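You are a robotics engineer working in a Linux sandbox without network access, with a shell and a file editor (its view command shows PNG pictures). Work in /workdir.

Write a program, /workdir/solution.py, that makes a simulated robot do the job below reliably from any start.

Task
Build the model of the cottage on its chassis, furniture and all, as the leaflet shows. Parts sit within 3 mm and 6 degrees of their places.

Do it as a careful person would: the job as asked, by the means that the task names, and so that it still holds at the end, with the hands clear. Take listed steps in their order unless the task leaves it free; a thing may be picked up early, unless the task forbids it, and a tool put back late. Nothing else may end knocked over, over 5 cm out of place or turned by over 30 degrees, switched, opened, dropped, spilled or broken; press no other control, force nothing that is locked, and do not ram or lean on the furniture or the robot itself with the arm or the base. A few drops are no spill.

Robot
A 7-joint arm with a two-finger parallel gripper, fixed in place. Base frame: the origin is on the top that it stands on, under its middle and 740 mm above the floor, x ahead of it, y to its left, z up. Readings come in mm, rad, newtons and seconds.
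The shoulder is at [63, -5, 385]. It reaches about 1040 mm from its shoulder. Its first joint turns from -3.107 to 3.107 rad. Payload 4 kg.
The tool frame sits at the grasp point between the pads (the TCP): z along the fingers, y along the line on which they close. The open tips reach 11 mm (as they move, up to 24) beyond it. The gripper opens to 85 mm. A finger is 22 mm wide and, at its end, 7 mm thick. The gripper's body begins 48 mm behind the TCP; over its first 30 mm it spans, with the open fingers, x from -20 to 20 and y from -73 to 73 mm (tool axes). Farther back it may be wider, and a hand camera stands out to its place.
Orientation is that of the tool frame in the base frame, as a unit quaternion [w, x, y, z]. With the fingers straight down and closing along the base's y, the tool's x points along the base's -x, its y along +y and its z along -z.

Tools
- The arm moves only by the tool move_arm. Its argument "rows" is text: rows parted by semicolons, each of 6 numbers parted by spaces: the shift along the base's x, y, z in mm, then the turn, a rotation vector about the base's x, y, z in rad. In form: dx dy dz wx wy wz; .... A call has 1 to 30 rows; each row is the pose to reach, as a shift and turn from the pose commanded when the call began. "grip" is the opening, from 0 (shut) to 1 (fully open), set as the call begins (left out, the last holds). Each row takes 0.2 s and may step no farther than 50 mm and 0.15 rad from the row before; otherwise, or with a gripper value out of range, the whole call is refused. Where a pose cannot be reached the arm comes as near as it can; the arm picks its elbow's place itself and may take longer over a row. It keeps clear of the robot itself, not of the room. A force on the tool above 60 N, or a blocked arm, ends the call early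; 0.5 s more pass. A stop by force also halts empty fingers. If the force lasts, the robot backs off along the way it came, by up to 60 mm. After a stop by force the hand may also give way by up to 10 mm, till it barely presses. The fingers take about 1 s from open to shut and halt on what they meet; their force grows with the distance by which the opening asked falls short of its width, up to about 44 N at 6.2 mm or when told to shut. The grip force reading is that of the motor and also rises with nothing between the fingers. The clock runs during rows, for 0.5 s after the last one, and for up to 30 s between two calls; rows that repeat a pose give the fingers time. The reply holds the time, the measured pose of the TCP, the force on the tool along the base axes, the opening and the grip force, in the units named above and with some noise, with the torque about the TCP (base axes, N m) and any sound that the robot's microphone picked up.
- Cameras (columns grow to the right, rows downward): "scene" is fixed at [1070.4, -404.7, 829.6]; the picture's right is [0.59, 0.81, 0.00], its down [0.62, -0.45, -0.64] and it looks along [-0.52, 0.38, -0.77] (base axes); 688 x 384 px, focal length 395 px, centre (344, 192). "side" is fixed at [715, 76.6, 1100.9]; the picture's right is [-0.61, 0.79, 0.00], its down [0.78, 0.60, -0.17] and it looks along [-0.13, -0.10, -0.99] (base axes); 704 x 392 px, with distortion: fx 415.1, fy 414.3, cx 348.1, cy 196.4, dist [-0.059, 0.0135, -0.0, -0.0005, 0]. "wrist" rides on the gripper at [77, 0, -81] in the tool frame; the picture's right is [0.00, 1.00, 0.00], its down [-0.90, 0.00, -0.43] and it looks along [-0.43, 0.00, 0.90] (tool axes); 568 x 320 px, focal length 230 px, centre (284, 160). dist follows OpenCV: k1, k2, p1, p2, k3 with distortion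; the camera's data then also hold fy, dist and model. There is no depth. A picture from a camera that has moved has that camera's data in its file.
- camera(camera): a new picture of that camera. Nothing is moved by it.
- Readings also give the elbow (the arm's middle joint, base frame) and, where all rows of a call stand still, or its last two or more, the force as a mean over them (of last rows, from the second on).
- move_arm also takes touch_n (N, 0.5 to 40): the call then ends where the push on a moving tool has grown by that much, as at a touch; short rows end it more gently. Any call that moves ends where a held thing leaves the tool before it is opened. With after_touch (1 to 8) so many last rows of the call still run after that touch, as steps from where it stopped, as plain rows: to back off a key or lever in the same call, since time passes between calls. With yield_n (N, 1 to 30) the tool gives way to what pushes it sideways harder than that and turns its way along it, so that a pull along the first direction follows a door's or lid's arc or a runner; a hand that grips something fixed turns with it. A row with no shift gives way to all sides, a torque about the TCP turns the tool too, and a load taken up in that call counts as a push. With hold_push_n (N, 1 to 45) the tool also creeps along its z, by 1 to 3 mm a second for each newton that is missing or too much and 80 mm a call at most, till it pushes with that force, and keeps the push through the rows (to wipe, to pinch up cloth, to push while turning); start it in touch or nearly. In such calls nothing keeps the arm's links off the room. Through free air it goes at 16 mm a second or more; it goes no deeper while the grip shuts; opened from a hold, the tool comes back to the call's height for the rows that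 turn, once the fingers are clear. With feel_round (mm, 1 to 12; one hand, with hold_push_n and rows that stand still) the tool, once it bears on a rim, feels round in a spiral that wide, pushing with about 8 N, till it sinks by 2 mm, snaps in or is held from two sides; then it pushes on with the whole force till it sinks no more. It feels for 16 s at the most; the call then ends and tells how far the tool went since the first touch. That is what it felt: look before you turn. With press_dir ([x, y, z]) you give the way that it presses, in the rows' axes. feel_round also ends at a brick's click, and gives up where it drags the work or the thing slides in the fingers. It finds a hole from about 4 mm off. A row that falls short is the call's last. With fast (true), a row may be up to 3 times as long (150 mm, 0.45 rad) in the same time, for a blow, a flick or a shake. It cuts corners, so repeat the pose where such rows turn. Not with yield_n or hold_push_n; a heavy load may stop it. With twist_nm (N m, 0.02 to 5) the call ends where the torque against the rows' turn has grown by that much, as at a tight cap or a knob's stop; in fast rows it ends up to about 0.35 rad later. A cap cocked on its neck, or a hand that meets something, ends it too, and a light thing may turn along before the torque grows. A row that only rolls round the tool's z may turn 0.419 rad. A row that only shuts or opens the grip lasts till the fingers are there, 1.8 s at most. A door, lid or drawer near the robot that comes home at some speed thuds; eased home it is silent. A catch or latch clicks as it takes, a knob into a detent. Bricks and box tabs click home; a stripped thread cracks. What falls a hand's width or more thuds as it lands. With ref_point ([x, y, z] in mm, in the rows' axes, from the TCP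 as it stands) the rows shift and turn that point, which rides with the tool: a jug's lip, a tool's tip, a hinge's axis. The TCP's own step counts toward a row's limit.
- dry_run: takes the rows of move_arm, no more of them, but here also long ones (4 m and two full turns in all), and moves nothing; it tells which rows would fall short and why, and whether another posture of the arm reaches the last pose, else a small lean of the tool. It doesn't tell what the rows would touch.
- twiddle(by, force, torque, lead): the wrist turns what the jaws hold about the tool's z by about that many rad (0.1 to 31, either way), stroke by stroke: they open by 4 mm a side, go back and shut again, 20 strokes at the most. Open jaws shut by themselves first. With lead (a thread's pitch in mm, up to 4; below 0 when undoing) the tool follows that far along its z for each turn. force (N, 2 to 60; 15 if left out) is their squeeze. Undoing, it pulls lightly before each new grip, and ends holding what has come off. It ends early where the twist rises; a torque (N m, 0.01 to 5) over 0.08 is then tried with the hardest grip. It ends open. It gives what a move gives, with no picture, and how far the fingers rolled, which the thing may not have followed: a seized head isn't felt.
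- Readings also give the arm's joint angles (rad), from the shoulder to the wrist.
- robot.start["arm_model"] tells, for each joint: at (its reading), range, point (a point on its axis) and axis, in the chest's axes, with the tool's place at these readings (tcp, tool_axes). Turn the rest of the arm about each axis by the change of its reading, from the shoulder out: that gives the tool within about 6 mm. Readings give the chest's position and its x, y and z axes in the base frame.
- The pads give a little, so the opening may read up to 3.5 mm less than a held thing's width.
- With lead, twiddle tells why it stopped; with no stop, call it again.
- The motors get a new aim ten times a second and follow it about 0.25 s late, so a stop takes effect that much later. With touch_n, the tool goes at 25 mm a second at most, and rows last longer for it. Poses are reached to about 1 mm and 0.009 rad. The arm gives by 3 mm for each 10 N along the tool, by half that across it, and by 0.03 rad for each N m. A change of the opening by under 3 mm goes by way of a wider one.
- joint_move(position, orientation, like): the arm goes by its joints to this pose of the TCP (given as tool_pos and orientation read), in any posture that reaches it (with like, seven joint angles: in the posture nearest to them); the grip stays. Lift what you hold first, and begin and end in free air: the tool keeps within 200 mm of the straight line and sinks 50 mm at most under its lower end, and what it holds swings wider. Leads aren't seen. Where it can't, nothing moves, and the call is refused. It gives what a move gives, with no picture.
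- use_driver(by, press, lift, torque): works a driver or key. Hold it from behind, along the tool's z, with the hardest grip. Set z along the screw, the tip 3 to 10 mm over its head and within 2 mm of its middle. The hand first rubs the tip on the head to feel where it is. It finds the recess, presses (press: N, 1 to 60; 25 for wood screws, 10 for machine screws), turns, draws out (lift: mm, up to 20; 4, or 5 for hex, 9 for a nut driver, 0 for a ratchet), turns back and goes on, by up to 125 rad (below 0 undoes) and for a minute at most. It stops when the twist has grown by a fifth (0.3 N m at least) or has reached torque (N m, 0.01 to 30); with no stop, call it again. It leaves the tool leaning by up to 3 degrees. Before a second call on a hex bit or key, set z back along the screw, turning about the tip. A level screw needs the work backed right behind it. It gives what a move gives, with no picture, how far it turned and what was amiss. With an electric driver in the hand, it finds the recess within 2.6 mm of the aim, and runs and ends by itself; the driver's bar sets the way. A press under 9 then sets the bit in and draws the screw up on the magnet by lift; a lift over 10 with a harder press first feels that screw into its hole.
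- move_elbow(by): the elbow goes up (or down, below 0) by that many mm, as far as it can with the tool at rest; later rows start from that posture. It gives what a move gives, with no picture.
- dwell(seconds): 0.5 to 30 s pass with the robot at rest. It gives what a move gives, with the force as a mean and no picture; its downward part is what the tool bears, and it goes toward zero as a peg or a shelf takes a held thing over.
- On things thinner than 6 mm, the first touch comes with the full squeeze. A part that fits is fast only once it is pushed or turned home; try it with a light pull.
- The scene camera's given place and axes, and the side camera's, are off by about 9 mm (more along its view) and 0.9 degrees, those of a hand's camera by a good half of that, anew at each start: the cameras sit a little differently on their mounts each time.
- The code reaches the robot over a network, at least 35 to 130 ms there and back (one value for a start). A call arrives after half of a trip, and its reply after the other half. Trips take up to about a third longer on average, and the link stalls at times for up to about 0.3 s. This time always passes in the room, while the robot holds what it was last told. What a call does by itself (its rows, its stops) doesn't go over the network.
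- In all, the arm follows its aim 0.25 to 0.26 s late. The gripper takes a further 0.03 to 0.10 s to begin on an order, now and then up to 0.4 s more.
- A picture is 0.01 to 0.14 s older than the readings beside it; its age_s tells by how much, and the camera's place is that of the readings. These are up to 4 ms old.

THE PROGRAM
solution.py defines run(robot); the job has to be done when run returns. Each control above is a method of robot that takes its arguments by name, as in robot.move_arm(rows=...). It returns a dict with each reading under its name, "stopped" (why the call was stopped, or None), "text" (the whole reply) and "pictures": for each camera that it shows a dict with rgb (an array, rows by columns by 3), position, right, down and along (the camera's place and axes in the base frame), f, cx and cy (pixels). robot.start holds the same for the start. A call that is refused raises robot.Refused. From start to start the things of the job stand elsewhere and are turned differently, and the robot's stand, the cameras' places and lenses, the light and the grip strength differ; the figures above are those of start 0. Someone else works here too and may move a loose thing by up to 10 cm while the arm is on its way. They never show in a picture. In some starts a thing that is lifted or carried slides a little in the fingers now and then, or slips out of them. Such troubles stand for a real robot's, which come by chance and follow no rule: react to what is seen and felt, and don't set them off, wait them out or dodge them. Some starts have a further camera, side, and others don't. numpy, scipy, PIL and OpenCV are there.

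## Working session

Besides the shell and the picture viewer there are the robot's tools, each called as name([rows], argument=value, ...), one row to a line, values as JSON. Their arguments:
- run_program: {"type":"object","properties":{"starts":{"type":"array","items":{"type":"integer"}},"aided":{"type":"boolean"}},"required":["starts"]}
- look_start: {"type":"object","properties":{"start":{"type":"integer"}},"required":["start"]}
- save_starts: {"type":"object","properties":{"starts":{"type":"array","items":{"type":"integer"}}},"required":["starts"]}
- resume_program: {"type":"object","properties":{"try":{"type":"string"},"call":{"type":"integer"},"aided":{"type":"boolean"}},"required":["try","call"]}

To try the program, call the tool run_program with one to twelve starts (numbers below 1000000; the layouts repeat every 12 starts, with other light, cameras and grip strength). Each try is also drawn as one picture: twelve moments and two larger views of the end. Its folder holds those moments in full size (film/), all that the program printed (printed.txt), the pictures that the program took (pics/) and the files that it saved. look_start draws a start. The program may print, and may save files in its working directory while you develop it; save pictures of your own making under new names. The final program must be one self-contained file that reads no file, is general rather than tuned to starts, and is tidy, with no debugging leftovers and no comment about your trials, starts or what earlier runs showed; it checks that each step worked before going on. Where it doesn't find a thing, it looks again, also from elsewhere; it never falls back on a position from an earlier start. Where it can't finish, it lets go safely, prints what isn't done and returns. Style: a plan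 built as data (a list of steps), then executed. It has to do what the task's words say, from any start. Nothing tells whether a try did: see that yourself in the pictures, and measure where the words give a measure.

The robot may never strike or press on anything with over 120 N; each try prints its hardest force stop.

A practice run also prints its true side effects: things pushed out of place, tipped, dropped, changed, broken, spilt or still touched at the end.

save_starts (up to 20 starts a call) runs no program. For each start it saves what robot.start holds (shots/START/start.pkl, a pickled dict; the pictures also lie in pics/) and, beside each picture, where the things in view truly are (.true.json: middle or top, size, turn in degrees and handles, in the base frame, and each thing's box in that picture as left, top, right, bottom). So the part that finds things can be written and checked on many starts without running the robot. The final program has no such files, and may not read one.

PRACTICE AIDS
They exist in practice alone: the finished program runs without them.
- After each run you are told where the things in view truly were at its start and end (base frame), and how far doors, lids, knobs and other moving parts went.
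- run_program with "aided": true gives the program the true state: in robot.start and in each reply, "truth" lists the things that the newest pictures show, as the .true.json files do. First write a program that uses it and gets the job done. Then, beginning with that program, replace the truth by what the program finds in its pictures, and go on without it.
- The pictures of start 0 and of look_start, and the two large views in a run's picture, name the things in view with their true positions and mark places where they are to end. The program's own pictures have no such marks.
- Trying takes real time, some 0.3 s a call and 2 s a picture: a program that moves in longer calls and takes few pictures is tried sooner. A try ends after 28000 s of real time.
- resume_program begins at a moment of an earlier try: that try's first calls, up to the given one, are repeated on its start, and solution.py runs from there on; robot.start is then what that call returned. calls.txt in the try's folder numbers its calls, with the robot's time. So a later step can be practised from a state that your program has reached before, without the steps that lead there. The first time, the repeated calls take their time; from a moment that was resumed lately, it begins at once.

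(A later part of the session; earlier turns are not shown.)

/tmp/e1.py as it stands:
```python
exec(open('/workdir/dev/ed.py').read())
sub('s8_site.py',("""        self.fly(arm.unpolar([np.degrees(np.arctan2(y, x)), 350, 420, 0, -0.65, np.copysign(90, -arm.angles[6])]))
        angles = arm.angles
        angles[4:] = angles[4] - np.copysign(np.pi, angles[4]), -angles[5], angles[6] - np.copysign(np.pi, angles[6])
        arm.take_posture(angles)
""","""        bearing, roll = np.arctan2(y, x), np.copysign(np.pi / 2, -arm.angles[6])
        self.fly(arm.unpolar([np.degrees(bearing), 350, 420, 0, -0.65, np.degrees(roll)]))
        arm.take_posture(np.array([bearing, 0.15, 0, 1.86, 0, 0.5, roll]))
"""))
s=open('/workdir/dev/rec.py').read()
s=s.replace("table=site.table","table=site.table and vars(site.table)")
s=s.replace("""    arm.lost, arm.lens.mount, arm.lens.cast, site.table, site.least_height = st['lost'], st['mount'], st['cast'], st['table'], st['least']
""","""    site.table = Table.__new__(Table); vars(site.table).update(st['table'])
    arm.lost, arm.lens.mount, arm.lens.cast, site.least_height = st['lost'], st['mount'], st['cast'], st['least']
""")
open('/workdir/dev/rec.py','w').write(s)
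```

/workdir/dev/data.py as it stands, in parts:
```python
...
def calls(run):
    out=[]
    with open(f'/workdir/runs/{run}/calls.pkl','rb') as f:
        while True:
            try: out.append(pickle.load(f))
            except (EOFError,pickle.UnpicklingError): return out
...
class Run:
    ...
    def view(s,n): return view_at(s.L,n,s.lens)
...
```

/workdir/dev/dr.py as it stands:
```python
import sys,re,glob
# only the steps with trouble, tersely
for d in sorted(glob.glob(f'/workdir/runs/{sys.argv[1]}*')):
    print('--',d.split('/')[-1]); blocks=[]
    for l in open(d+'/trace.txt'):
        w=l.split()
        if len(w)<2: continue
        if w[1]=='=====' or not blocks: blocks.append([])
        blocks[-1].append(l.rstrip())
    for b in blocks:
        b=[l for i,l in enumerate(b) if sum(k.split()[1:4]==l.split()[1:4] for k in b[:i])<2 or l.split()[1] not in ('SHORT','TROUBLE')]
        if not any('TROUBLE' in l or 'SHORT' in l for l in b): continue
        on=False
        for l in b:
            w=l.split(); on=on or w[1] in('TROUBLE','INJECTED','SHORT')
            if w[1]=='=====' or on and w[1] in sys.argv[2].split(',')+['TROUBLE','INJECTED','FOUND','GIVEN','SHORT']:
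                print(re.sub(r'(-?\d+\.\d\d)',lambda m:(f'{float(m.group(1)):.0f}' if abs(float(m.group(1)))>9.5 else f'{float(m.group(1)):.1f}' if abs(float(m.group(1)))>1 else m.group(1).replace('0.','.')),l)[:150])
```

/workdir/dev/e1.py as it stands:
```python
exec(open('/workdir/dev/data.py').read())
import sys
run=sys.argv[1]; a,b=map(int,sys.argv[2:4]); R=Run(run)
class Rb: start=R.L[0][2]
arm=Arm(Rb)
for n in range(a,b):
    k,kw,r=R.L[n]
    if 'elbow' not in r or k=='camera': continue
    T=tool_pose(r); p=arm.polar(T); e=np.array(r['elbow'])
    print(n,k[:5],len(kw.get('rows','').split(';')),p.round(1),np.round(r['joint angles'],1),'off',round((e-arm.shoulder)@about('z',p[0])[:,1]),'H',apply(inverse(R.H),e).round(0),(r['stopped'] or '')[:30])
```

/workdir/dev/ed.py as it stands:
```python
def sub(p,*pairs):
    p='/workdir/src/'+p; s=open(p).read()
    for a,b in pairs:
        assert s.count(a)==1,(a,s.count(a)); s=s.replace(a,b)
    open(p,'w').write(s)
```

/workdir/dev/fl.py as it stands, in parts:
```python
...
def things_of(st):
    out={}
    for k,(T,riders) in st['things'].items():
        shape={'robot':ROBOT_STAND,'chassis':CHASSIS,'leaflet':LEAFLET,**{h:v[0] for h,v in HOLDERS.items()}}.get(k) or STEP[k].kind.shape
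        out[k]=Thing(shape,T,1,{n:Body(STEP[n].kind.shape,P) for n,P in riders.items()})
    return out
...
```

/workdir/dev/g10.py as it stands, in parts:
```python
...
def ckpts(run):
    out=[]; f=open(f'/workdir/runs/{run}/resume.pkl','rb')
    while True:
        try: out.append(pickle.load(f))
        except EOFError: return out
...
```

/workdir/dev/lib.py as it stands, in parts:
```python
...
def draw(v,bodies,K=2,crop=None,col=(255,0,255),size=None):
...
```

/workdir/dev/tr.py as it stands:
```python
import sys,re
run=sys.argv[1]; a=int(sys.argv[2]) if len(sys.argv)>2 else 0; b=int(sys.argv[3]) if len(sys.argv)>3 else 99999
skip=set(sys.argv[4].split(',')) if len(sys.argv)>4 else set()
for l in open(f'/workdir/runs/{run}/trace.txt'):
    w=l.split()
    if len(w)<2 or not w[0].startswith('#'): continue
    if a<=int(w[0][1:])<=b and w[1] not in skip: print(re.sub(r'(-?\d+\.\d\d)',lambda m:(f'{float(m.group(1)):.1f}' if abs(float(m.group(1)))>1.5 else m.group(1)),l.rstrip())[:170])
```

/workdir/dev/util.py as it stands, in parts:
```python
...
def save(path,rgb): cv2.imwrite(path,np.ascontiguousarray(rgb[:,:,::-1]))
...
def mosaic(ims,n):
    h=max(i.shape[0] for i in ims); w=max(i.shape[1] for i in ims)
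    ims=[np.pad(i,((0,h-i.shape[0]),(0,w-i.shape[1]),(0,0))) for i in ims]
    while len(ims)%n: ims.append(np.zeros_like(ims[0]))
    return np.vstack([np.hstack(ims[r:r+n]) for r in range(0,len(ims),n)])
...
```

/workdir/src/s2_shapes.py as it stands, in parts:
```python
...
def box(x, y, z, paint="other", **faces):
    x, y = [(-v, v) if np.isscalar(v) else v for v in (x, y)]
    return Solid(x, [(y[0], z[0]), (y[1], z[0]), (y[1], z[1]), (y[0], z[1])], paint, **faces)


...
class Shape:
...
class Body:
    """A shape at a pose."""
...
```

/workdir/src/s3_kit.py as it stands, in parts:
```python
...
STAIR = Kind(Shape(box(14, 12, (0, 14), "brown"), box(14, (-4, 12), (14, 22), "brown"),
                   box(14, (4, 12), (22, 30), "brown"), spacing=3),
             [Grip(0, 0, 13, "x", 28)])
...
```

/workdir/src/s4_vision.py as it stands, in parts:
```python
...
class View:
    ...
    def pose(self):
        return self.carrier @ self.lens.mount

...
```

```bash
cd /workdir && cat dev/pics.py; python dev/tr.py 023_start178 318 352 | cut -c1-170; python dev/e1.py 023_start178 320 334;  python dev/tr.py 023_start179 768 796 | cut -c1-190
```

```text
exec(open('/workdir/dev/lib.py').read())
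def calls(run):
    out=[]
    with open(f'/workdir/runs/{run}/calls.pkl','rb') as f:
        while True:
            try: out.append(pickle.load(f))
            except EOFError: return out
if __name__=='__main__':
    L=calls(sys.argv[1]); ims=[]
    for n in sys.argv[2:]:
        a,b=(map(int,n.split('-')) if '-' in n else (int(n),int(n)))
        for i in range(a,min(b+1,len(L))):
            for cam,p in (L[i][2].get('pictures') or {}).items():
                im=np.array(p['rgb']); cv2.putText(im,str(i),(3,15),0,.5,(255,255,0)); ims.append(im)
    save('/tmp/a.png',mosaic(ims,3 if len(ims)>4 else 2))
#320 grip [-0.07 0.25 0.37 -0.14 0.11 0.11] 77.9 78.0
#324 hold 0.65 0.70 94 [0.47 -0.43 0.79 0.01 -1.10 0.04] true [0.10 0.00 0.20 16.2 90.0]
#325 put [-0.02 -0.07 0.22 -0.25 -0.05 -0.08] True
#328 checkpoint
#328 plan 30.0 60.0 6 0.00 [0.00 0.00 15.0] True 1.00
#331 sight long wall 0.00 97 0.00 [0.00 -0.00 -0.00 0.00 -0.00 -0.00]
#331 elbow 174.0
#335 sight long wall 0.00 185 0.00 [0.00 -0.00 0.00 0.00 -0.00 -0.00]
#342 elbow 142.0
#350 fallen 40 0.15 0.23 [365.8 -256.5 52.2] 6
#350 best 0 0 [509.9 -200.0 95.0] 6
#350 fallen 140 0.14 0.38 [363.6 -305.4 57.6] 6
320 move_ 1 [-76.8 464.6  36.    0.3  -0.4  32.2] [-1.6  1.1 -0.4  1.8 -0.4 -0.1  1.1] off -107 H [-46. 220. 581.] 
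321 move_ 3 [-76.7 464.6  51.1   0.3  -0.4  32.1] [-1.6  1.1 -0.4  1.8 -0.4 -0.1  1.1] off -102 H [-40. 215. 592.] 
322 move_ 28 [-15.8 570.  131.3  -0.6   0.4  48.4] [-0.1  1.   0.3  1.4  0.3  1.1  0.7] off 58 H [ 302. -148.  598.] 
323 move_ 10 [  3.5 604.8 106.5  -0.8   0.6  53.3] [0.2 1.3 0.3 1.2 0.5 1.4 0.7] off 58 H [ 428. -179.  495.] 
325 move_ 13 [  3.5 605.   61.2  -0.8   0.6  53.4] [0.2 1.4 0.3 1.1 0.5 1.4 0.7] off 53 H [ 423. -190.  459.] stopped in row 13: the force o
326 move_ 2 [  3.5 604.9  61.1  -0.8   0.6  53.4] [0.2 1.4 0.3 1.1 0.5 1.4 0.7] off 53 H [ 423. -190.  459.] 
327 move_ 7 [  7.8 642.4  95.9  -0.8   0.7  49.1] [0.3 1.4 0.3 1.  0.5 1.6 0.7] off 43 H [ 444. -184.  458.] 
328 joint 1 [  7.9 641.9  96.5  -0.8   0.7  49.2] [0.3 1.4 0.3 1.  0.5 1.6 0.7] off 44 H [ 446. -186.  460.] 
329 move_ 1 [  7.9 642.2  96.6  -0.8   0.7  49. ] [0.3 1.4 0.3 1.  0.5 1.6 0.7] off 43 H [ 444. -180.  462.] 
330 move_ 20 [-16.3 270.3 169.8  -0.2  -0.5 163.4] [ 0.4  0.7  1.   2.4  0.9 -0.6  1.9] off 174 H [442. -48. 698.] 
332 move_ 1 [-16.3 270.4 170.1  -0.2  -0.5 163.4] [ 0.   0.6  0.4  2.4  0.2 -0.3  2.7] off 59 H [334.  -7. 743.] 
333 move_ 9 [-20.1 451.  286.3   0.    0.  140.2] [-0.4  0.5  0.   1.7 -0.   1.   2.5] off -6 H [265.  39. 764.] 
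#768 sits [0.55 0.38 0.38 0.55 0.39] 354 [-1.11 -0.40 1.21 -0.52 -0.28 -0.02] True 2 true [-0.80 -0.70 0.90 -0.00 0.00]
#768 ===== steps 1822.2 559.0
#768 checkpoint
#768 plan 15.0 15.0 28 0.00 [0.00 0.00 15.0] False 1.00
#771 sight steps 0.64 93 0.00 [-0.02 -0.30 0.00 0.00 0.00 0.50]
#776 grip [-0.06 -0.09 -0.26 0.11 -0.17 0.22] 27.9 28
#779 hold 0.58 0.67 71 [-0.90 0.14 0.96 -0.01 -0.37 -0.01] true -
#779 sight chassis 0.51 508 0.00 [-1.27 -0.24 0.00 0.00 0.00 -0.02]
#782 hold 0.46 0.49 71 [-0.55 0.00 0.70 -0.00 -0.46 0.00] true -
#782 sight chassis 0.41 231 0.00 [-0.05 0.02 0.00 0.00 0.00 -0.04]
#785 down [0.26 -0.23 5.3 0.12 0.00 0.02] True
#786 push [0.54 0.12 0.68 -0.24 0.11 -0.78] chest axes: [[1.0, 0.0, 0.0001], [0.0, 1.0, -0.0001], [-0.0001, 0.0001, 1.0]]
#790 sight chassis 0.41 411 0.00 [-0.83 -0.14 0.00 0.00 0.00 -0.02]
#792 sits [0.36 0.36 0.37] 160 [0.76 -0.12 -0.06 0.37 1.39 -0.04] True 2 true -
#794 sits [0.27 0.27 0.29] 235 [0.70 0.48 0.05 -0.40 1.5 -0.17] True 3 true -
#794 TROUBLE it does not sit in its place
#794 checkpoint
#794 FALLEN [414.6 -162.6 157.5]
```

```bash
cd /workdir && cat dev/data.py; ls runs/023_start178 runs/023_start178/film
```

```text
exec(open('/workdir/dev/lib.py').read())
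import re,collections
def calls(run):
    out=[]
    with open(f'/workdir/runs/{run}/calls.pkl','rb') as f:
        while True:
            try: out.append(pickle.load(f))
            except (EOFError,pickle.UnpicklingError): return out
def lens_of(run):
    l=[l for l in open(f'/workdir/runs/{run}/trace.txt') if 'calibrated' in l][-1]
    v=np.array(re.findall(r'\[([^\]]*)\]',l)[-1].split(),float); return Lens(MOUNT@nudge(np.r_[v[:3],np.radians(v[3:])]))
def view_at(L,n,lens):
    r=[L[i][2] for i in range(n) if 'tool_pos' in L[i][2]][-1]; p=L[n][2]['pictures']['wrist']
    return wview(p,lens,r['tool_pos'],r['grip_width'])
def six(A,B):
    D=inverse(B)@A; return np.r_[D[:3,3],np.degrees(rotvec(D))]
def vecs(l): return [np.array(x.split(),float) for x in re.findall(r'\[([-\d. ]+)\]',l)]
class Run:
    def __init__(s,run):
        s.name=run; s.L=calls(run); s.lens=lens_of(run); s.lines=[l.rstrip() for l in open(f'/workdir/runs/{run}/trace.txt')]
        l=[l for l in s.lines if 'calibrated' in l][-1]; s.ncal=int(l.split()[0][1:]); s.H=flat(*vecs(l)[0][:2],0,float(l.split(']')[1].split()[0]))
        s.cams=[n for n,(k,kw,r) in enumerate(s.L) if k=='camera' and kw['camera']=='wrist']
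        balance([s.view(n) for n in s.cams if n<=s.ncal],s.H)
        s.first=int([l for l in s.lines if ' locate ' in l][0].split()[0][1:])
        l=[l for l in s.lines if ' leaflet ' in l][-1]; s.nleaf=int(l.split()[0][1:]); s.leaflet=s.H@flat(*vecs(l)[0][:2],0,float(l.split()[-1]))
        s.bench=Area(s.H,(-600,640),(-340,220))
    def view(s,n): return view_at(s.L,n,s.lens)
    def survey(s): return [s.view(n) for n in s.cams if s.nleaf<n<=s.first]
    def at(s,step,tag):
        cur=None; out=[]
        for l in s.lines:
            w=l.split()
            if len(w)<2: continue
            if w[1]=='=====': cur=' '.join(w[2:-1])
            elif cur==step and w[1]==tag: out.append((int(w[0][1:]),l))
        return out
runs/023_start178:
calls.pkl
calls.txt
film
film.png
pics
printed.txt
resume.pkl
solution.py
states.pkl
trace.txt

runs/023_start178/film:
00_0s.png
01_46s.png
02_130s.png
03_197s.png
04_304s.png
05_485s.png
06_673s.png
07_1077s.png
08_1286s.png
09_1520s.png
10_1870s.png
11_2178s.png
```

```bash
cd /workdir && python - <<'EOF'
exec(open('/workdir/dev/data.py').read())
for run,a,b in (('023_start178',323,333),('023_start178',458,468),('023_start171',337,348)):
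    L=calls(run); print(run)
    for n in range(a,b):
        k,kw,r=L[n]
        t=[t for t in (r.get('truth') or []) if 'long wall' in t['name']]
        print(n,k,r.get('time_s'),np.round(r.get('tool_pos',[0])),r.get('grip_width'),r.get('ft_force'),[l for l in r['text'].split('\n') if 'sound' in l or 'heard' in l or 'thud' in l], t and (t[0]['centre'],t[0]['tilt']))
EOF
python dev/pics.py 023_start178 324 331 335 466-468
```

```text
023_start178
323 move_arm 732.5 [ 518. -187.  106.] 77.9 [0.3, -0.2, -0.4] [] ([510.0, -200.0, 140.0], 90)
324 camera None [0] None None [] ([510.0, -200.0, 140.0], 90)
325 move_arm 736.5 [ 518. -187.   61.] 77.9 [0.2, -0.8, 0.4] [] ([510.0, -199.0, 95.0], 90)
326 move_arm 737.7 [ 518. -187.   61.] 84.7 [-1.0, -0.9, -0.9] [] ([515.0, -192.0, 95.0], 90)
327 move_arm 739.7 [ 550. -137.   96.] 84.7 [0.5, -0.3, -0.4] [] ([541.0, -152.0, 77.0], 90)
328 joint_move 740.5 [ 550. -137.   96.] 84.7 [0.3, 0.8, -0.9] [] ([540.0, -152.0, 77.0], 90)
329 move_arm 743.1 [ 551. -137.   97.] 77.9 [0.4, 0.2, -0.1] [] ([539.0, -154.0, 77.0], 90)
330 move_arm 748.4 [ 449. -161.  170.] 77.9 [0.4, 0.6, -1.2] [] ([456.0, -165.0, 142.0], 90)
331 camera None [0] None None [] ([456.0, -165.0, 142.0], 90)
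332 move_elbow 751.4 [ 450. -161.  170.] 77.9 [0.1, 0.0, -0.7] [] ([456.0, -165.0, 142.0], 90)
023_start178
458 move_arm 1162.3 [ 509. -291.  112.] 78.1 [0.3, -0.1, -0.3] [] ([510.0, -276.0, 139.0], 90)
459 camera None [0] None None [] ([510.0, -276.0, 139.0], 90)
460 joint_move 1163.5 [ 509. -291.  113.] 78.1 [-0.1, -0.5, 0.4] [] ([510.0, -275.0, 140.0], 90)
461 move_arm 1167.2 [ 509. -291.   68.] 78.1 [1.0, 0.5, 0.6] [] ([510.0, -276.0, 95.0], 90)
462 move_arm 1168.4 [ 509. -291.   68.] 85.1 [-0.4, -0.8, -0.5] [] ([510.0, -266.0, 95.0], 90)
463 move_arm 1170.4 [ 506. -340.  117.] 85.1 [0.5, 0.0, -0.3] ['heard: thud, thud'] ([1040.0, -50.0, -737.0], 90)
464 joint_move 1171.3 [ 507. -341.  118.] 85.1 [0.5, 0.0, -0.5] [] ([1040.0, -50.0, -737.0], 90)
465 move_arm 1173.5 [ 507. -341.  117.] 21.9 [-0.8, -0.4, 0.1] [] ([1040.0, -50.0, -737.0], 90)
466 move_arm 1178.8 [ 426. -270.  162.] 21.9 [-0.2, 1.3, -0.3] [] ([1040.0, -50.0, -737.0], 90)
467 camera None [0] None None [] ([1040.0, -50.0, -737.0], 90)
023_start171
337 move_arm 791.1 [ 531. -202.  144.] 78.0 [0.0, -0.4, 0.0] [] ([535.0, -200.0, 139.0], 90)
338 camera None [0] None None [] ([535.0, -200.0, 139.0], 90)
339 move_arm 795.0 [ 532. -203.  100.] 78.0 [0.6, 0.3, -0.7] [] ([536.0, -200.0, 95.0], 90)
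340 move_arm 796.3 [ 532. -203.  100.] 84.7 [0.0, 0.7, -0.5] [] ([524.0, -207.0, 94.0], 90)
341 move_arm 798.3 [ 489. -226.  149.] 84.7 [0.5, -0.3, 0.7] [] ([539.0, -217.0, 16.0], 95)
342 joint_move 799.2 [ 489. -228.  149.] 84.7 [0.0, -0.3, -0.4] ['heard: thud, thud'] ([1122.0, -279.0, -719.0], 74)
343 move_arm 801.4 [ 489. -228.  149.] 21.5 [-0.1, 0.5, 0.6] [] ([1119.0, -286.0, -737.0], 90)
344 move_elbow 804.1 [ 489. -227.  150.] 21.5 [0.4, 0.5, 0.2] [] ([1119.0, -286.0, -737.0], 90)
345 move_arm 809.5 [ 571. -262.  170.] 21.5 [0.6, 0.4, -0.3] [] ([1119.0, -286.0, -737.0], 90)
346 joint_move 810.3 [ 572. -262.  170.] 21.5 [0.7, 0.5, -0.1] [] ([1119.0, -286.0, -737.0], 90)
347 camera None [0] None None [] ([1119.0, -286.0, -737.0], 90)
```

View /tmp/a.png

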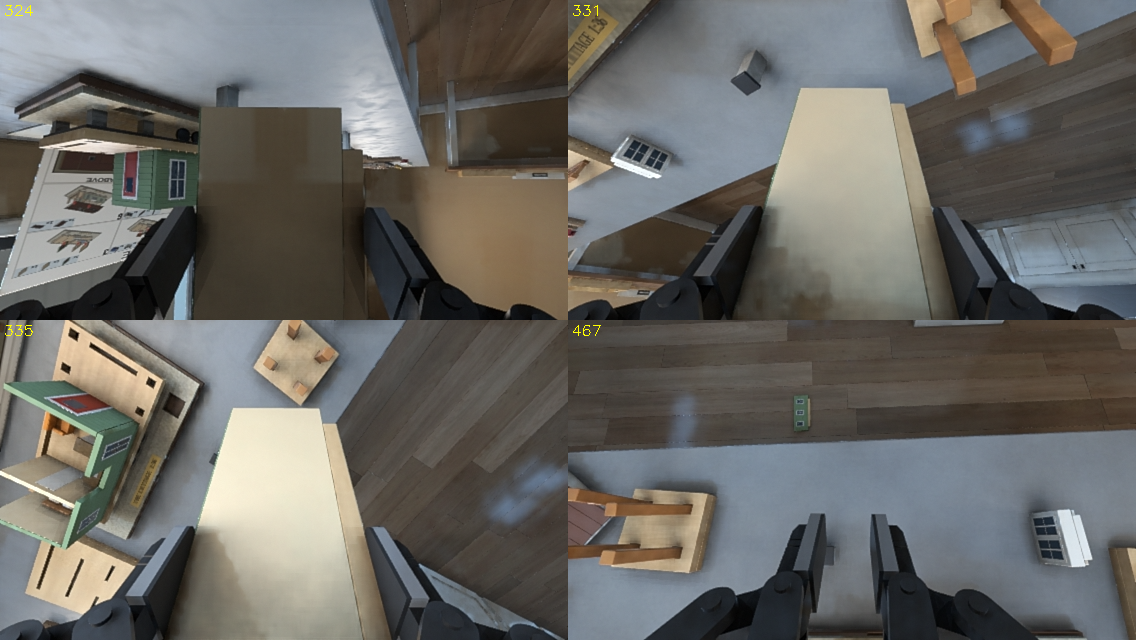

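```bash
cd /workdir && cat dev/lib.py | head -60; cat > /tmp/v.py <<'EOF'
exec(open('/workdir/dev/g10.py').read().split("if __name__=='__main__':\n  for")[0])
R=Run('023_start179'); ck=[c for c in ckpts(R.name) if c['n']==794][0]
th=things_of({'things':{k:v[:2] for k,v in ck['things'].items()}})
b=Body(STAIR.shape,ck['lost'])
ims=[]
for n in [n for n in R.cams if 787<n<=815]:
    v=R.view(n); im=draw(v,[b],2,crop=Body(Shape(box(45,45,(-20,20))),pose(b.middle)),size=330); cv2.putText(im,str(n),(3,15),0,.5,(255,255,0),1)
    ims.append(cv2.copyMakeBorder(im,0,max(330-im.shape[0],0),0,max(330-im.shape[1],0),0)[:330,:330])
save('/tmp/a.png',mosaic(ims,4))
EOF
python /tmp/v.py
```

```text
import os; os.environ["OPENBLAS_NUM_THREADS"]="1"
import sys,os,glob,pickle,time; sys.path.insert(0,'/workdir/dev')
for _f in sorted(glob.glob('/workdir/src/s*.py')): exec(compile(open(_f).read(),_f,'exec'))
from util import save, up, mosaic
np.set_printoptions(suppress=True,linewidth=200,precision=2)
def tool_pose(reply):
    w, x, y, z = reply["orientation"]
    return pose(reply["tool_pos"], Rotation.from_quat([x, y, z, w]).as_matrix())
def rgb(v): return (np.clip(v.light,0,1)**(1/2.2)*255+.5).astype(np.uint8)
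def campose(p):
    u,_,vt=np.linalg.svd(np.array([p['right'],p['down'],p['along']]).T); return pose(p['position'],u@vt)
def trace(*a): pass
def wview(p,lens,pos,grip):
    c=pose(pos,campose(p)[:3,:3]@MOUNT[:3,:3].T); return View(p,lens,c,Body(fingers(round(grip)),c))
def survey_log(k):
    L=pickle.load(open(glob.glob(f'/workdir/runs/0[01][09]_start{k}/log.pkl')[0],'rb'))
    lens=Lens(MOUNT.copy()); V=[wview(l,lens,l['tool_pos'],l['grip']) for l in L[1:]]
    return L,None,V
def draw(v,bodies,K=2,crop=None,col=(255,0,255),size=None):
    im=rgb(v); lo=np.zeros(2,int)
    if crop is not None:
        c=v.pixels(apply(crop.pose,crop.shape.corners)); lo=np.clip(c.min(0)-8,0,v.size-12).astype(int); hi=np.clip(c.max(0)+8,lo+12,v.size).astype(int)
        im=im[lo[1]:hi[1],lo[0]:hi[0]]
        if size: K=size/(hi-lo).max()
    im=up(im,K)
    for b in bodies:
        P=apply(b.pose,b.shape.points); vis=~b.hides(v.eye,P)
        for u in (v.pixels(P[vis])-lo)*K:
            if np.abs(u).max()<5000: cv2.circle(im,tuple(u.astype(int)),1 if K>=2 else 0,col,-1)
    return im
KINDS={'bed':BED,'kitchen':KITCHEN,'sofa':SOFA,'window':WINDOW,'steps':STAIR,'chimney':CHIMNEY,'porch roof':PORCH_ROOF,'main roof':MAIN_ROOF}
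def holder_body(name,T):
    return Body(joined(HOLDERS[name][0],*[Body(s.kind.shape,flat(*s.slot)) for s in PLAN if s.holder==name]),T)
def truth_poses(truth):
    out={}; posts=[]
    for t in truth:
        T=flat(t['centre'][0],t['centre'][1],0,t['yaw']); n=t['name']
        if n=='porch post': posts.append(T)
        elif n=='notched wall': out['rack']=T@flat(0,-30)
        elif n=='model chassis': out['chassis']=T@flat(-15,8.5)
        elif n.split()[-1] in ('bed','kitchen','sofa','window'): out[n.split()[-1]]=T
        elif n=='main roof': out[n]=T
    if len(posts)==4: out['post stand']=pose(np.mean([p[:3,3] for p in posts],0),posts[0][:3,:3])
    return out
SHAPES={**{k:v.shape for k,v in KINDS.items()},'chassis':CHASSIS,'rack':holder_body('rack',np.eye(4)).shape,'post stand':holder_body('post stand',np.eye(4)).shape,'leaflet':LEAFLET}
```

View /tmp/a.png

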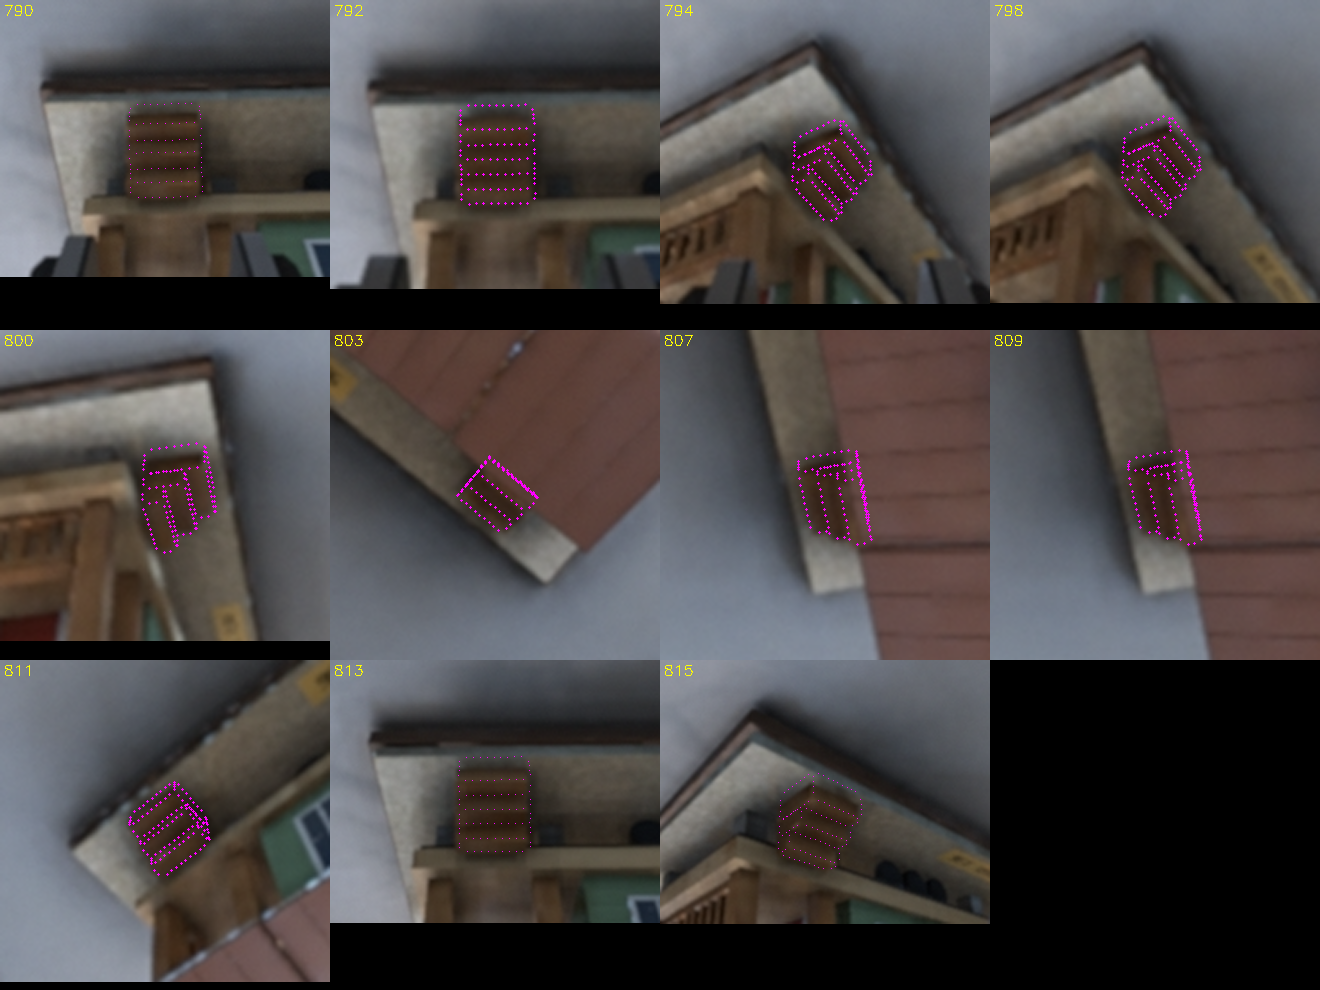

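```bash
cd /workdir && python dev/tr.py 023_start179 442 643 hold,sight,checkpoint,down,push,grip,sits | cut -c1-130 | head -60; python - <<'EOF'
exec(open('/workdir/dev/data.py').read())
L=calls('023_start179')
for n in (451,452,453,456,474,480,502,572,590):
    k,kw,r=L[n]; print(n,k,np.round(r.get('tool_pos',[0])),[(t['centre'],t['tilt']) for t in (r.get('truth') or []) if 'post' in t['name']])
L=calls('023_start173')
for n in range(50,62):
    k,kw,r=L[n]; print(n,k,len(kw.get('rows','').split(';')),np.round(r.get('tool_pos',[0])),r.get('grip_width'),[(t['centre'],t['tilt']) for t in (r.get('truth') or []) if 'sofa' in t['name']],[l for l in r['text'].split('\n') if 'heard' in l])
EOF
```

```text
#442 ===== post 2 982.5 200.6
#442 plan 0.00 0.00 10 0.00 [0.00 0.00 15.0] False 1.00
#452 INJECTED 6
#452 TROUBLE it slipped from the fingers
#452 FALLEN [385.8 -155.9 153.3]
#468 fallen 40 0.22 0.36 [303.2 -215.4 86.9] 6
#474 best 0.27 0.47 [304.0 -213.8 68.0] 9
#474 fallen 140 0.28 0.35 [303.8 -211.8 75.9] 9
#474 best 0.27 0.47 [304.0 -213.8 68.0] 9
#474 FOUND [304.0 -213.8 68.0] 87.8 [0.00 0.00 -0.00 0.00 0.00 -0.00] true [-46.0 5.8 6.9 -1.00 180.0]
#474 shove True [307.3 -221.8 98.8] 12.0 [185.5 -74.8 0.00]
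#478 pressed [-0.59 0.01 -4.2] False
#479 dragged [23.1 -9.1 -18.6] [0.10 -0.80 -0.70] None
#480 FALLEN [330.3 -226.3 100.3]
#496 fallen 40 0.12 0.62 [297.6 -276.4 107.9] 6
#502 best 0.22 0.49 [298.2 -276.8 111.2] 9
#502 fallen 140 0.23 0.48 [298.2 -276.6 111.0] 9
#502 best 0.22 0.49 [298.2 -276.8 111.2] 9
#502 FOUND [308.8 -276.8 111.4] 92.4 [0.00 0.00 0.00 0.00 0.00 0.00] true [-50.8 68.8 -36.4 11.6 180.0]
#502 TROUBLE there is no way to take hold of it
#502 ===== post 3 1149.2 355.7
#502 plan 0.00 0.00 10 0.00 [0.00 0.00 15.0] False 1.00
#525 ===== post 4 1218.2 358.1
#525 plan 0.00 0.00 10 0.00 [0.00 0.00 15.0] False 1.00
#548 ===== window 1270.9 360.1
#548 plan 15.0 15.0 23.3 0.00 [0.00 0.00 15.0] False 1.00
#571 ===== post 2 1312.3 363.0
#571 FALLEN [426.5 -378.6 230.7]
#586 fallen 40 0.20 0.50 [304.4 -277.4 112.6] 6
#592 best 0.01 0.39 [305.4 -278.5 80.3] 9
#592 fallen 140 0.16 0.23 [292.1 -442.4 92.3] 9
#592 best 0.01 0.39 [305.4 -278.5 80.3] 9
#605 fallen 140 0.16 0.87 [256.4 -599.0 13.1] 6
#611 best 0.01 0.39 [305.4 -278.5 80.3] 9
#624 fallen 140 0.50 0.66 [397.1 -130.2 38.8] 6
#630 best 0.47 0.69 [397.5 -130.3 38.6] 9
#630 FOUND [397.5 -130.3 38.6] 179.6 [-0.02 -0.18 -0.40 -0.38 -0.04 1.15] true [0.50 0.30 0.40 1.00 0.00]
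#630 plan 60.0 30.0 10.0 0.00 [0.00 0.00 15.0] True 0.00
#640 elbow 213.7
#643 INJECTED 1
#643 TROUBLE it slipped from the fingers
#643 FALLEN [403.0 -110.3 101.7]
451 move_arm [ 399. -129.  127.] [([399.0, -129.0, 83.0], 0), ([377.0, -53.0, 47.0], 8), ([258.0, -208.0, 75.0], 180), ([389.0, -15.0, 47.0], 0)]
452 move_arm [ 386. -156.  153.] [([398.0, -130.0, 39.0], 0), ([377.0, -53.0, 47.0], 8), ([258.0, -208.0, 75.0], 180), ([389.0, -15.0, 47.0], 0)]
453 move_arm [ 385. -156.  193.] [([398.0, -130.0, 39.0], 0), ([377.0, -53.0, 47.0], 8), ([258.0, -208.0, 75.0], 180), ([389.0, -15.0, 47.0], 0)]
456 joint_move [ 380. -203.  205.] [([398.0, -130.0, 39.0], 0), ([377.0, -53.0, 47.0], 8), ([258.0, -208.0, 75.0], 180), ([389.0, -15.0, 47.0], 0)]
474 camera [0] [([398.0, -130.0, 39.0], 0), ([377.0, -53.0, 47.0], 8), ([258.0, -208.0, 75.0], 180), ([389.0, -15.0, 47.0], 0)]
480 move_arm [ 330. -226.  100.] [([398.0, -130.0, 39.0], 0), ([377.0, -53.0, 47.0], 8), ([258.0, -208.0, 75.0], 180), ([389.0, -15.0, 47.0], 0)]
502 camera [0] [([398.0, -130.0, 39.0], 0), ([377.0, -53.0, 47.0], 8), ([258.0, -208.0, 75.0], 180), ([389.0, -15.0, 47.0], 0)]
572 move_arm [ 438. -384.  269.] [([398.0, -130.0, 39.0], 0), ([350.0, -250.0, 75.0], 0), ([258.0, -208.0, 75.0], 180), ([258.0, -250.0, 75.0], 0)]
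590 camera [0] [([398.0, -130.0, 39.0], 0), ([350.0, -250.0, 75.0], 0), ([258.0, -208.0, 75.0], 180), ([258.0, -250.0, 75.0], 0)]
50 move_arm 3 [488. 764.  38.] 48.6 [([486.0, 776.0, 17.0], 0)] []
51 joint_move 1 [488. 763.  37.] 48.6 [([486.0, 776.0, 17.0], 0)] []
52 move_arm 1 [489. 764.  38.] 20.2 [([487.0, 776.0, 17.0], 0)] []
53 move_arm 3 [488. 764.  52.] 20.2 [([486.0, 776.0, 31.0], 0)] []
54 move_arm 7 [510. 710. 103.] 20.2 [([509.0, 722.0, 82.0], 1)] []
55 move_arm 2 [522. 673. 112.] 24.1 [([917.0, 770.0, -702.0], 61)] ['heard: thud']
56 move_arm 5 [527. 643. 138.] 24.1 [([924.0, 768.0, -730.0], 90)] []
57 move_arm 6 [525. 643. 200.] 85.3 [([924.0, 768.0, -730.0], 90)] []
58 move_arm 8 [518. 669. 211.] 85.3 [([924.0, 768.0, -730.0], 90)] []
59 joint_move 1 [517. 668. 211.] 85.3 [([924.0, 768.0, -730.0], 90)] []
60 camera 1 [0] None [([924.0, 768.0, -730.0], 90)] []
61 move_arm 20 [419. 652. 177.] 85.3 [([924.0, 768.0, -730.0], 90)] []
```

View /workdir/runs/023_start173/film/02_140s.png

```text
The path /workdir/runs/023_start173/film/02_140s.png does not exist. Please provide a valid path.
```

```bash
cd /workdir && for r in 170 175 176 177; do python dev/dr.py 023_start$r best,plan,grip,put,shove,sits,down,push | cut -c1-135 | grep -v "^#[0-9]* \(best\|plan\) zzz"; done | head -150
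```

```text
-- 023_start170
#42 ===== sofa 98 48
#52 INJECTED 4
#52 TROUBLE it slipped from the fingers
#74 best .60 .87 [509 23 10] 9
#74 FOUND [509 23 10] 90 [-.03 -.32 -.10 -.06 -.14 .22] true [.70 .00 -.10 -.20 90]
#74 plan 45 45 46 .00 [.00 .00 15] True 1.00
#83 grip [-.51 .02 -.01 -.03 .01 -.12] 46 46
#87 put [.88 .63 .28 -.01 -.07 .04] True
#90 plan .00 .00 20 .00 [.00 .00 15] False 1.00
#100 grip [-.20 .40 .06 .10 .13 .03] 20 20
#109 down [-.31 -.30 8.8 .15 .07 .03] True
#110 push [-.10 -.19 .00 .98 .14 -.48] stopped in row 4: it sank and bears again, or is held from two sides; the commanded pose is now 
#116 sits [.69 .38 .33] 150 [-.09 .10 -.03 .01 .12 -.16] True 2 true [-.10 .10 .90 -.40 .00]
#335 ===== post 2 661 95
#348 TROUBLE no way down
#354 TROUBLE no way down
#361 TROUBLE the way down to its place is not clear
#365 put [1.2 -.02 16 -.10 .00 -.01] True
#368 plan .00 .00 10 .00 [.00 .00 15] False 1.00
#376 grip [-.32 -.13 -.45 .00 .00 .07] 10 10
#385 down [.35 .45 8.5 .04 -.11 -.13] True
#386 push [-.32 -.71 -.39 -.68 -.14 -.96] chest axes: [[1.0, 0.0, .0001], [0.0, 1.0, 0.0], [-.0001, 0.0, 1.0]]
#392 sits [.73 .72 .57] 88 [.49 .06 -.37 -.26 -.37 .08] True 2 true [-.20 -.20 .00 -1.1 .00]
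#392 ===== post 3 768 100
#410 INJECTED 3
#410 TROUBLE it slipped from the fingers
#432 best .28 .69 [328 -56 75] 9
#432 FOUND [328 -56 75] .19 [.00 .00 .00 .00 .00 -.00] true [.10 -.10 .00 -2.4 .00]
#557 ===== chimney 1100 154
#568 INJECTED 6
#568 TROUBLE it slipped from the fingers
#590 best -.02 .79 [424 272 7.8] 9
#590 FOUND [424 272 7.8] 87 [.28 -.04 -.09 -.05 -.75 .72] true -
#590 plan 42 45 17 .00 [.00 .00 15] True 1.00
#600 grip [-.07 .25 -.61 .05 -.14 -.24] 14 17
#605 put [.41 -.16 -.84 -.23 -.14 .05] True
#608 plan .00 .00 17 .00 [.00 .00 15] False 1.00
#618 grip [-.04 .16 -.63 -.04 -.11 -.02] 17 17
#651 down [.70 .41 7.7 .27 -.17 -.26] True
#652 push [1.5 -.23 -1.5 .14 .15 -.15] stopped in row 4: it sank and bears again, or is held from two sides; the commanded pose is now 
#658 sits [.59 .48 .36] 81 [-1.4 -.05 .83 -.30 1.1 .19] True 2 true -
-- 023_start175
#64 ===== kitchen 146 46
#94 TROUBLE the fingers did not close on it
#94 plan .00 .00 60 .00 [.00 .00 15] False 1.00
#100 grip [.08 -.18 -.72 -.08 .14 .08] 60 60
#108 down [-.37 -.01 -.09 .09 -.01 -.22] True
#109 push [-.65 -.15 -.20 -.02 .11 -.22]
#115 sits [.86 .66 .46] 140 [.21 -.12 .08 -.15 -.66 -.06] True 2 true [.50 -.20 .50 -.40 .00]
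#203 ===== notched wall 377 57
#213 INJECTED 6
#213 TROUBLE it slipped from the fingers
#235 best .33 .84 [295 -590 43] 9
#235 FOUND [295 -590 43] 75 [.00 .00 .00 .00 .00 .00] true [-.40 -.00 .40 -.10 76]
#235 plan 31 45 59 .00 [.00 .00 15] True 1.00
#242 grip [.16 -.54 -.46 -.13 -.11 -.07] 59 59
#246 put [-.42 .40 -.35 .06 .37 -.09] True
#249 plan .00 .00 6 .00 [.00 .00 15] False 1.00
#258 grip [-.15 .06 -.00 .01 -.16 .10] 6.0 6
#266 down [.26 -.38 8.2 -.00 -.16 -.08] True
#267 push [-.05 .47 -.24 -.56 -.05 -.40] chest axes: [[1.0, 0.0, .0001], [0.0, 1.0, -.0001], [-.0001, .0001, 1.0]]
#273 sits [.85 .71 .65 .58 .64] 257 [-.36 .19 -.07 .25 .02 .05] True 2 true [.20 -.10 .00 .60 .00]
#273 ===== long wall 558 107
#286 TROUBLE no way down
#296 down [.15 .34 24 .13 -.02 -.05] True
#297 push [-.92 1.2 14 -.60 .10 -.09] stopped in row 4: it sank and bears again, or is held from two sides; the commanded pose is now t
#303 sits [.83 .62 .48 .58 .55] 190 [.03 .32 .26 .11 .11 -.27] True 2 true [-.30 .10 .00 -.50 .00]
#303 ===== railing 613 109
#313 INJECTED 5
#313 TROUBLE it slipped from the fingers
#335 best .49 .81 [322 -567 34] 9
#335 FOUND [322 -567 34] 11 [.00 -.00 .00 -.00 .00 .00] true [-.20 -.30 -.50 -.00 11]
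#335 plan 6.6 5.0 6 .00 [.00 .00 15] False 1.00
#342 grip [.16 .23 -.07 -.01 -.02 -.01] 5.5 6
#350 down [-.08 -.30 8.9 .04 -.20 -.11] True
#351 push [-1.5 .11 .08 1.1 -.15 1.1] chest axes: [[1.0, 0.0, 0.0], [0.0, 1.0, -.0001], [0.0, .0001, 1.0]]
#357 sits [.73 .51 .50] 95 [-.36 -.21 -.47 -.18 -.08 .21] True 2 true [-.80 .40 .00 .60 .00]
#516 ===== steps 1067 165
#526 INJECTED 9
#526 TROUBLE it slipped from the fingers
#548 best .59 .78 [359 -245 15] 9
#548 FOUND [359 -245 15] .48 [.13 -.12 .37 -.46 -.14 .30] true -
#548 plan 15 15 28 .00 [.00 .00 15] False 1.00
#557 grip [.25 .41 .41 .04 .09 -.03] 28 28
#565 down [-.40 -.21 .80 -.01 -.02 -.24] True
#566 push [-.32 -.13 .71 .10 -.14 -.25]
#574 sits [.57 .50 .52] 83 [.08 .07 .07 -.08 -.12 .18] True 2 true -
-- 023_start176
#109 ===== entrance wall 218 49
#119 INJECTED 4
#119 TROUBLE it slipped from the fingers
#141 best .52 .82 [335 -606 14] 9
#141 FOUND [335 -606 14] 91 [.00 .00 .00 -.00 .00 .00] true [-.20 -.40 .70 -.70 90]
#141 plan 16 .00 78 .00 [.00 .00 15] True .00
#149 grip [-.13 .11 -.66 .04 -.05 -.06] 78 78
#153 put [-.39 -.04 .59 .08 -.07 -.36] True
#156 plan 30 60 78 .00 [.00 .00 15] True .00
#163 grip [.69 .26 .13 .19 .08 .04] 78 78
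#168 put [-.30 -.75 -.70 -.15 .04 .08] True
#171 plan 35 55 6 .00 [.00 .00 15] False 1.00
#178 grip [.15 .16 .26 .05 .14 .18] 6.1 6
#180 SHORT stopped in row 22: the arm was blocked (upper arm on something outside); the commanded pose is now the measured one
#180 TROUBLE the arm was held up on its way
#185 put [.11 .76 .30 .14 -.01 -.14] True
#188 plan .00 .00 6 .00 [.00 .00 15] False 1.00
#197 grip [.15 .23 .20 .11 -.23 .21] 6.0 6
#206 down [.13 -.34 8.7 -.11 -.00 .05] True
#207 push [.67 .02 -.40 -.00 .11 .51] stops so far: 1
#213 sits [.84 .80 .56 .80 .80] 118 [-.14 -.05 .06 -.16 .09 .88] True 2 true [.10 -.10 .00 .60 .00]
#237 ===== partition 489 94
#251 INJECTED 2
#251 TROUBLE it slipped from the fingers
#273 best .17 .88 [227 -431 71] 9
#273 FOUND [227 -431 71] .11 [-.00 .00 .00 -.00 -.00 .00] true [-.10 -.00 .10 -.40 .00]
#544 ===== chimney 1052 156
#555 INJECTED 9
#555 TROUBLE it slipped from the fingers
#577 best -.05 .84 [352 -67 7.4] 9
#577 FOUND [352 -67 7.4] 87 [.49 -.08 .07 -.25 -.22 .46] true -
#577 plan 42 45 17 .00 [.00 .00 15] True 1.00
#586 grip [-.15 -.24 -.40 -.12 -.06 -.12] 14 17
#591 put [-.29 .15 -.68 .09 -.01 .15] True
#594 plan .00 .00 17 .00 [.00 .00 15] False 1.00
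#601 grip [-.35 .30 .17 .06 .10 .16] 17 17
#609 down [.33 .40 .80 -.08 -.02 .02] True
#610 push [-.07 .08 .60 -.24 -.02 .02]
#616 sits [.74 .57 .56] 83 [-.70 -.13 1.2 -.90 .10 -.22] True 2 true -
-- 023_start177
#87 ===== bed 206 45
#98 INJECTED 8
#98 TROUBLE it slipped from the fingers
#120 best .32 .83 [350 -423 19] 9
#120 FOUND [350 -423 19] 90 [-.11 .08 -.02 .09 .15 .00] true [.40 -.60 .20 -.10 90]
#120 plan 30 60 48 .00 [.00 .00 15] True 1.00
#128 grip [.11 .33 -.20 -.09 -.23 -.09] 48 48
#132 put [.34 -.49 -.37 -.28 -.22 .02] True
#135 plan .00 .00 38 .00 [.00 .00 15] False 1.00
#145 grip [.08 .52 .31 .05 .10 -.06] 38 38
#153 down [.01 -.08 4.2 .08 -.02 -.05] True
#154 push [-.19 .02 3.4 -.23 .31 .27] chest axes: [[1.0, 0.0, 0.0], [0.0, 1.0, -.0001], [0.0, .0001, 1.0]]
#160 sits [.84 .53 .48] 175 [.42 .60 -.53 .23 -.36 .29] True 2 true [.20 .10 .00 .20 .00]
#183 ===== end wall 436 89
#202 TROUBLE it does not go into its place
#207 put [.00 -.13 10 -.18 .07 .10] True
#210 plan .00 .00 6 .00 [.00 .00 15] False 1.00
#262 best .65 .86 [386 -514 2.3] 9
#262 FOUND [386 -514 2.3] 91 [-.05 -.20 .01 -1.3 .08 -.72] true [-.10 .00 .70 -.20 90]
#262 plan .00 .00 78 .00 [.00 .00 15] True .00
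#269 grip [.21 .00 -.97 -.11 -.00 .23] 78 78
```

```bash
cd /workdir && python dev/tr.py 023_start177 183 262 checkpoint,fallen | cut -c1-170; python dev/tr.py 023_start170 335 366 checkpoint | cut -c1-170;  python dev/tr.py 023_start175 273 298 checkpoint | cut -c1-170; python dev/e1.py 023_start176 176 186; grep -n SHORT runs/023_start177/trace.txt
```

```text
#183 sits [0.75 0.70 0.58 0.71 0.72] 97 [-0.15 -0.44 -0.16 -0.39 0.26 -0.12] True 2 true [0.40 -0.50 0.00 0.20 0.00]
#183 ===== end wall 435.5 88.5
#183 plan 15.0 15.0 6 0.00 [0.00 0.00 15.0] False 1.00
#186 sight rack 0.61 361 0.00 [-0.25 -0.56 0.00 0.00 0.00 0.04]
#191 grip [0.09 -0.00 0.45 0.17 0.02 0.09] 6.1 6
#194 hold 0.07 0.58 59 [0.51 1.41 7.1 -0.59 -5.0 0.10] true [-5.2 1.00 18.2 0.00 4.0]
#194 sight chassis 0.85 622 0.00 [0.07 -0.31 0.00 0.00 0.00 -0.01]
#197 hold 0.30 0.34 58 [-0.47 1.10 2.8 -0.47 -2.2 0.03] true [-3.3 1.50 11.7 0.10 2.0]
#197 sight chassis 0.87 450 0.00 [0.15 0.26 0.00 0.00 0.00 0.04]
#200 down [0.54 -1.41 21.8 -0.09 -0.18 -0.04] True
#201 push [1.34 -2.9 19.5 -0.13 -0.29 -0.26] chest axes: [[1.0, 0.0, 0.0], [0.0, 1.0, -0.0001], [0.0, 0.0001, 1.0]]
#202 TROUBLE it does not go into its place
#202 elbow 156.6
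#206 hold 0.23 0.26 51 [-0.66 0.59 2.6 -0.09 -2.2 0.11] true [-3.3 1.20 9.4 -1.00 2.0]
#207 put [0.00 -0.13 9.9 -0.18 0.07 0.10] True
#210 plan 0.00 0.00 6 0.00 [0.00 0.00 15.0] False 1.00
#213 sight end wall 0.36 98 0.00 [-1.9 -2.1 0.00 0.00 0.00 -1.47]
#215 sight end wall 0.44 99 0.00 [-3.0 -2.4 0.00 0.00 0.00 -0.80]
#233 elbow -149.4
#237 locate end wall -0.17 0.11 -0.09 [333.1 -374.7 0.00] 106.3 10
#239 locate end wall -0.13 0.16 -0.02 [327.4 -379.9 0.00] 92.9 11
#241 locate end wall -0.10 0.16 -0.02 [327.3 -382.4 0.00] 93.0 12
#243 locate end wall -0.11 0.12 -0.00 [332.7 -347.7 0.00] 113.2 13
#262 best 0.65 0.86 [386.1 -514.0 2.3] 9
#262 FOUND [386.1 -514.0 2.3] 91.3 [-0.05 -0.20 0.01 -1.27 0.08 -0.72] true [-0.10 0.00 0.70 -0.20 90.0]
#262 plan 0.00 0.00 78.0 0.00 [0.00 0.00 15.0] True 0.00
#335 sits [0.73 0.72 0.58] 126 [0.13 0.23 -0.11 0.15 0.01 -0.02] True 2 true [0.60 0.40 0.00 -0.20 0.00]
#335 ===== post 2 660.6 95.4
#335 plan 0.00 0.00 10 0.00 [0.00 0.00 15.0] False 1.00
#338 sight post stand 0.73 169 0.00 [0.26 0.07 0.00 0.00 0.00 0.22]
#343 grip [-0.25 -0.28 0.45 -0.06 -0.10 0.16] 10.1 10
#346 hold 0.63 0.77 43 [0.26 -0.00 3.1 0.05 3.2 -0.00] true [0.40 -0.20 16.2 -0.10 1.00]
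#346 sight chassis 0.62 333 0.00 [-0.18 0.26 0.00 0.00 0.00 -0.03]
#348 TROUBLE no way down
#352 hold 0.63 0.61 45 [-0.34 0.02 3.9 -0.03 6.3 0.00] true [0.30 -0.40 15.6 -0.10 1.00]
#352 sight chassis 0.67 334 0.00 [-0.00 0.15 0.00 0.00 0.00 0.03]
#354 TROUBLE no way down
#358 hold 0.63 0.78 43 [0.24 0.04 3.1 0.01 3.1 0.00] true [0.20 -0.10 16.2 -0.10 0.00]
#358 sight chassis 0.66 334 0.00 [0.05 -0.04 0.00 0.00 0.00 -0.05]
#360 TROUBLE no way down
#361 TROUBLE the way down to its place is not clear
#364 hold 0.65 0.65 43 [-0.76 -0.10 4.4 0.03 3.4 -0.00] true [-0.00 -0.40 15.5 -0.20 0.00]
#365 put [1.16 -0.02 15.9 -0.10 0.00 -0.01] True
#273 sits [0.85 0.71 0.65 0.58 0.64] 257 [-0.36 0.19 -0.07 0.25 0.02 0.05] True 2 true [0.20 -0.10 0.00 0.60 0.00]
#273 ===== long wall 557.7 106.8
#273 plan 5.0 5.0 6 0.00 [0.00 0.00 15.0] False 1.00
#276 sight rack 0.80 387 0.00 [-0.53 -0.23 0.00 0.00 0.00 0.03]
#280 grip [-0.41 -0.25 -0.07 -0.07 0.21 0.02] 6.0 6
#284 hold 0.40 0.47 57 [-2.5 -0.37 3.2 -0.00 -2.2 0.13] true [-2.2 0.60 13.9 -0.30 1.00]
#284 sight chassis 0.81 424 0.00 [-0.52 -0.21 0.00 0.00 0.00 0.07]
#286 TROUBLE no way down
#290 hold 0.52 0.56 57 [-0.22 -0.40 2.8 0.01 -1.04 0.03] true [-1.7 -0.00 14.0 -0.30 0.00]
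#290 sight chassis 0.78 421 0.00 [0.22 0.08 0.00 0.00 0.00 0.01]
#293 hold 0.49 0.61 57 [-0.17 -0.26 4.1 0.01 -0.81 0.01] true [-2.1 -0.10 14.1 -0.30 0.00]
#293 sight chassis 0.71 366 0.00 [0.01 -0.07 0.00 0.00 0.00 0.02]
#296 down [0.15 0.34 24.4 0.13 -0.02 -0.05] True
#297 push [-0.92 1.25 14.2 -0.60 0.10 -0.09] stopped in row 4: it sank and bears again, or is held from two sides; the commanded pose is now the measured one
176 joint 1 [-63.7 694.4  80.6   0.5   0.3 -57. ] [-1.2  1.4 -0.4  0.6 -0.1  1.5 -1. ] off -46 H [ 18.  27. 462.] 
177 move_ 3 [-62.6 686.6  57.8   0.5   0.3 -58. ] [-1.2  1.4 -0.4  0.7 -0.1  1.4 -1. ] off -49 H [ 19.  21. 456.] 
178 move_ 1 [-62.6 686.7  57.8   0.5   0.3 -58. ] [-1.2  1.4 -0.4  0.7 -0.1  1.4 -1. ] off -49 H [ 19.  21. 456.] 
179 move_ 3 [-62.6 686.3  73.7   0.5   0.3 -58.1] [-1.2  1.4 -0.4  0.7 -0.1  1.4 -1. ] off -50 H [ 22.  25. 467.] 
180 move_ 26 [-97.9 376.4 172.8   0.9   0.3  82.5] [-2.4  1.3 -1.1  2.1  0.4  0.5  1. ] off -264 H [141. 472. 514.] stopped in row 22: the arm was
181 move_ 1 [-97.9 376.3 172.9   0.9   0.3  82.5] [-1.9  0.9 -0.3  2.1 -1.   0.8  2.3] off -75 H [111. 285. 663.] 
182 move_ 12 [-79.  428.7 121.5   0.9  -0.2  78.4] [-1.8  1.1 -0.6  1.9 -1.3  0.5  2.8] off -148 H [ 32. 246. 566.] 
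183 joint 1 [-78.8 430.  121.7   0.9  -0.2  78.3] [-1.8  1.1 -0.6  1.9 -1.3  0.5  2.8] off -151 H [ 30. 248. 566.] 
185 move_ 13 [-78.9 429.8  77.4   0.9  -0.2  78.3] [-1.8  1.3 -0.6  1.8 -1.4  0.4  2.9] off -157 H [ 17. 251. 520.] stopped in row 13: the force o
228:#546 SHORT stopped in row 24: the arm was blocked (upper arm on something outside); the commanded pose is now the measured one
```

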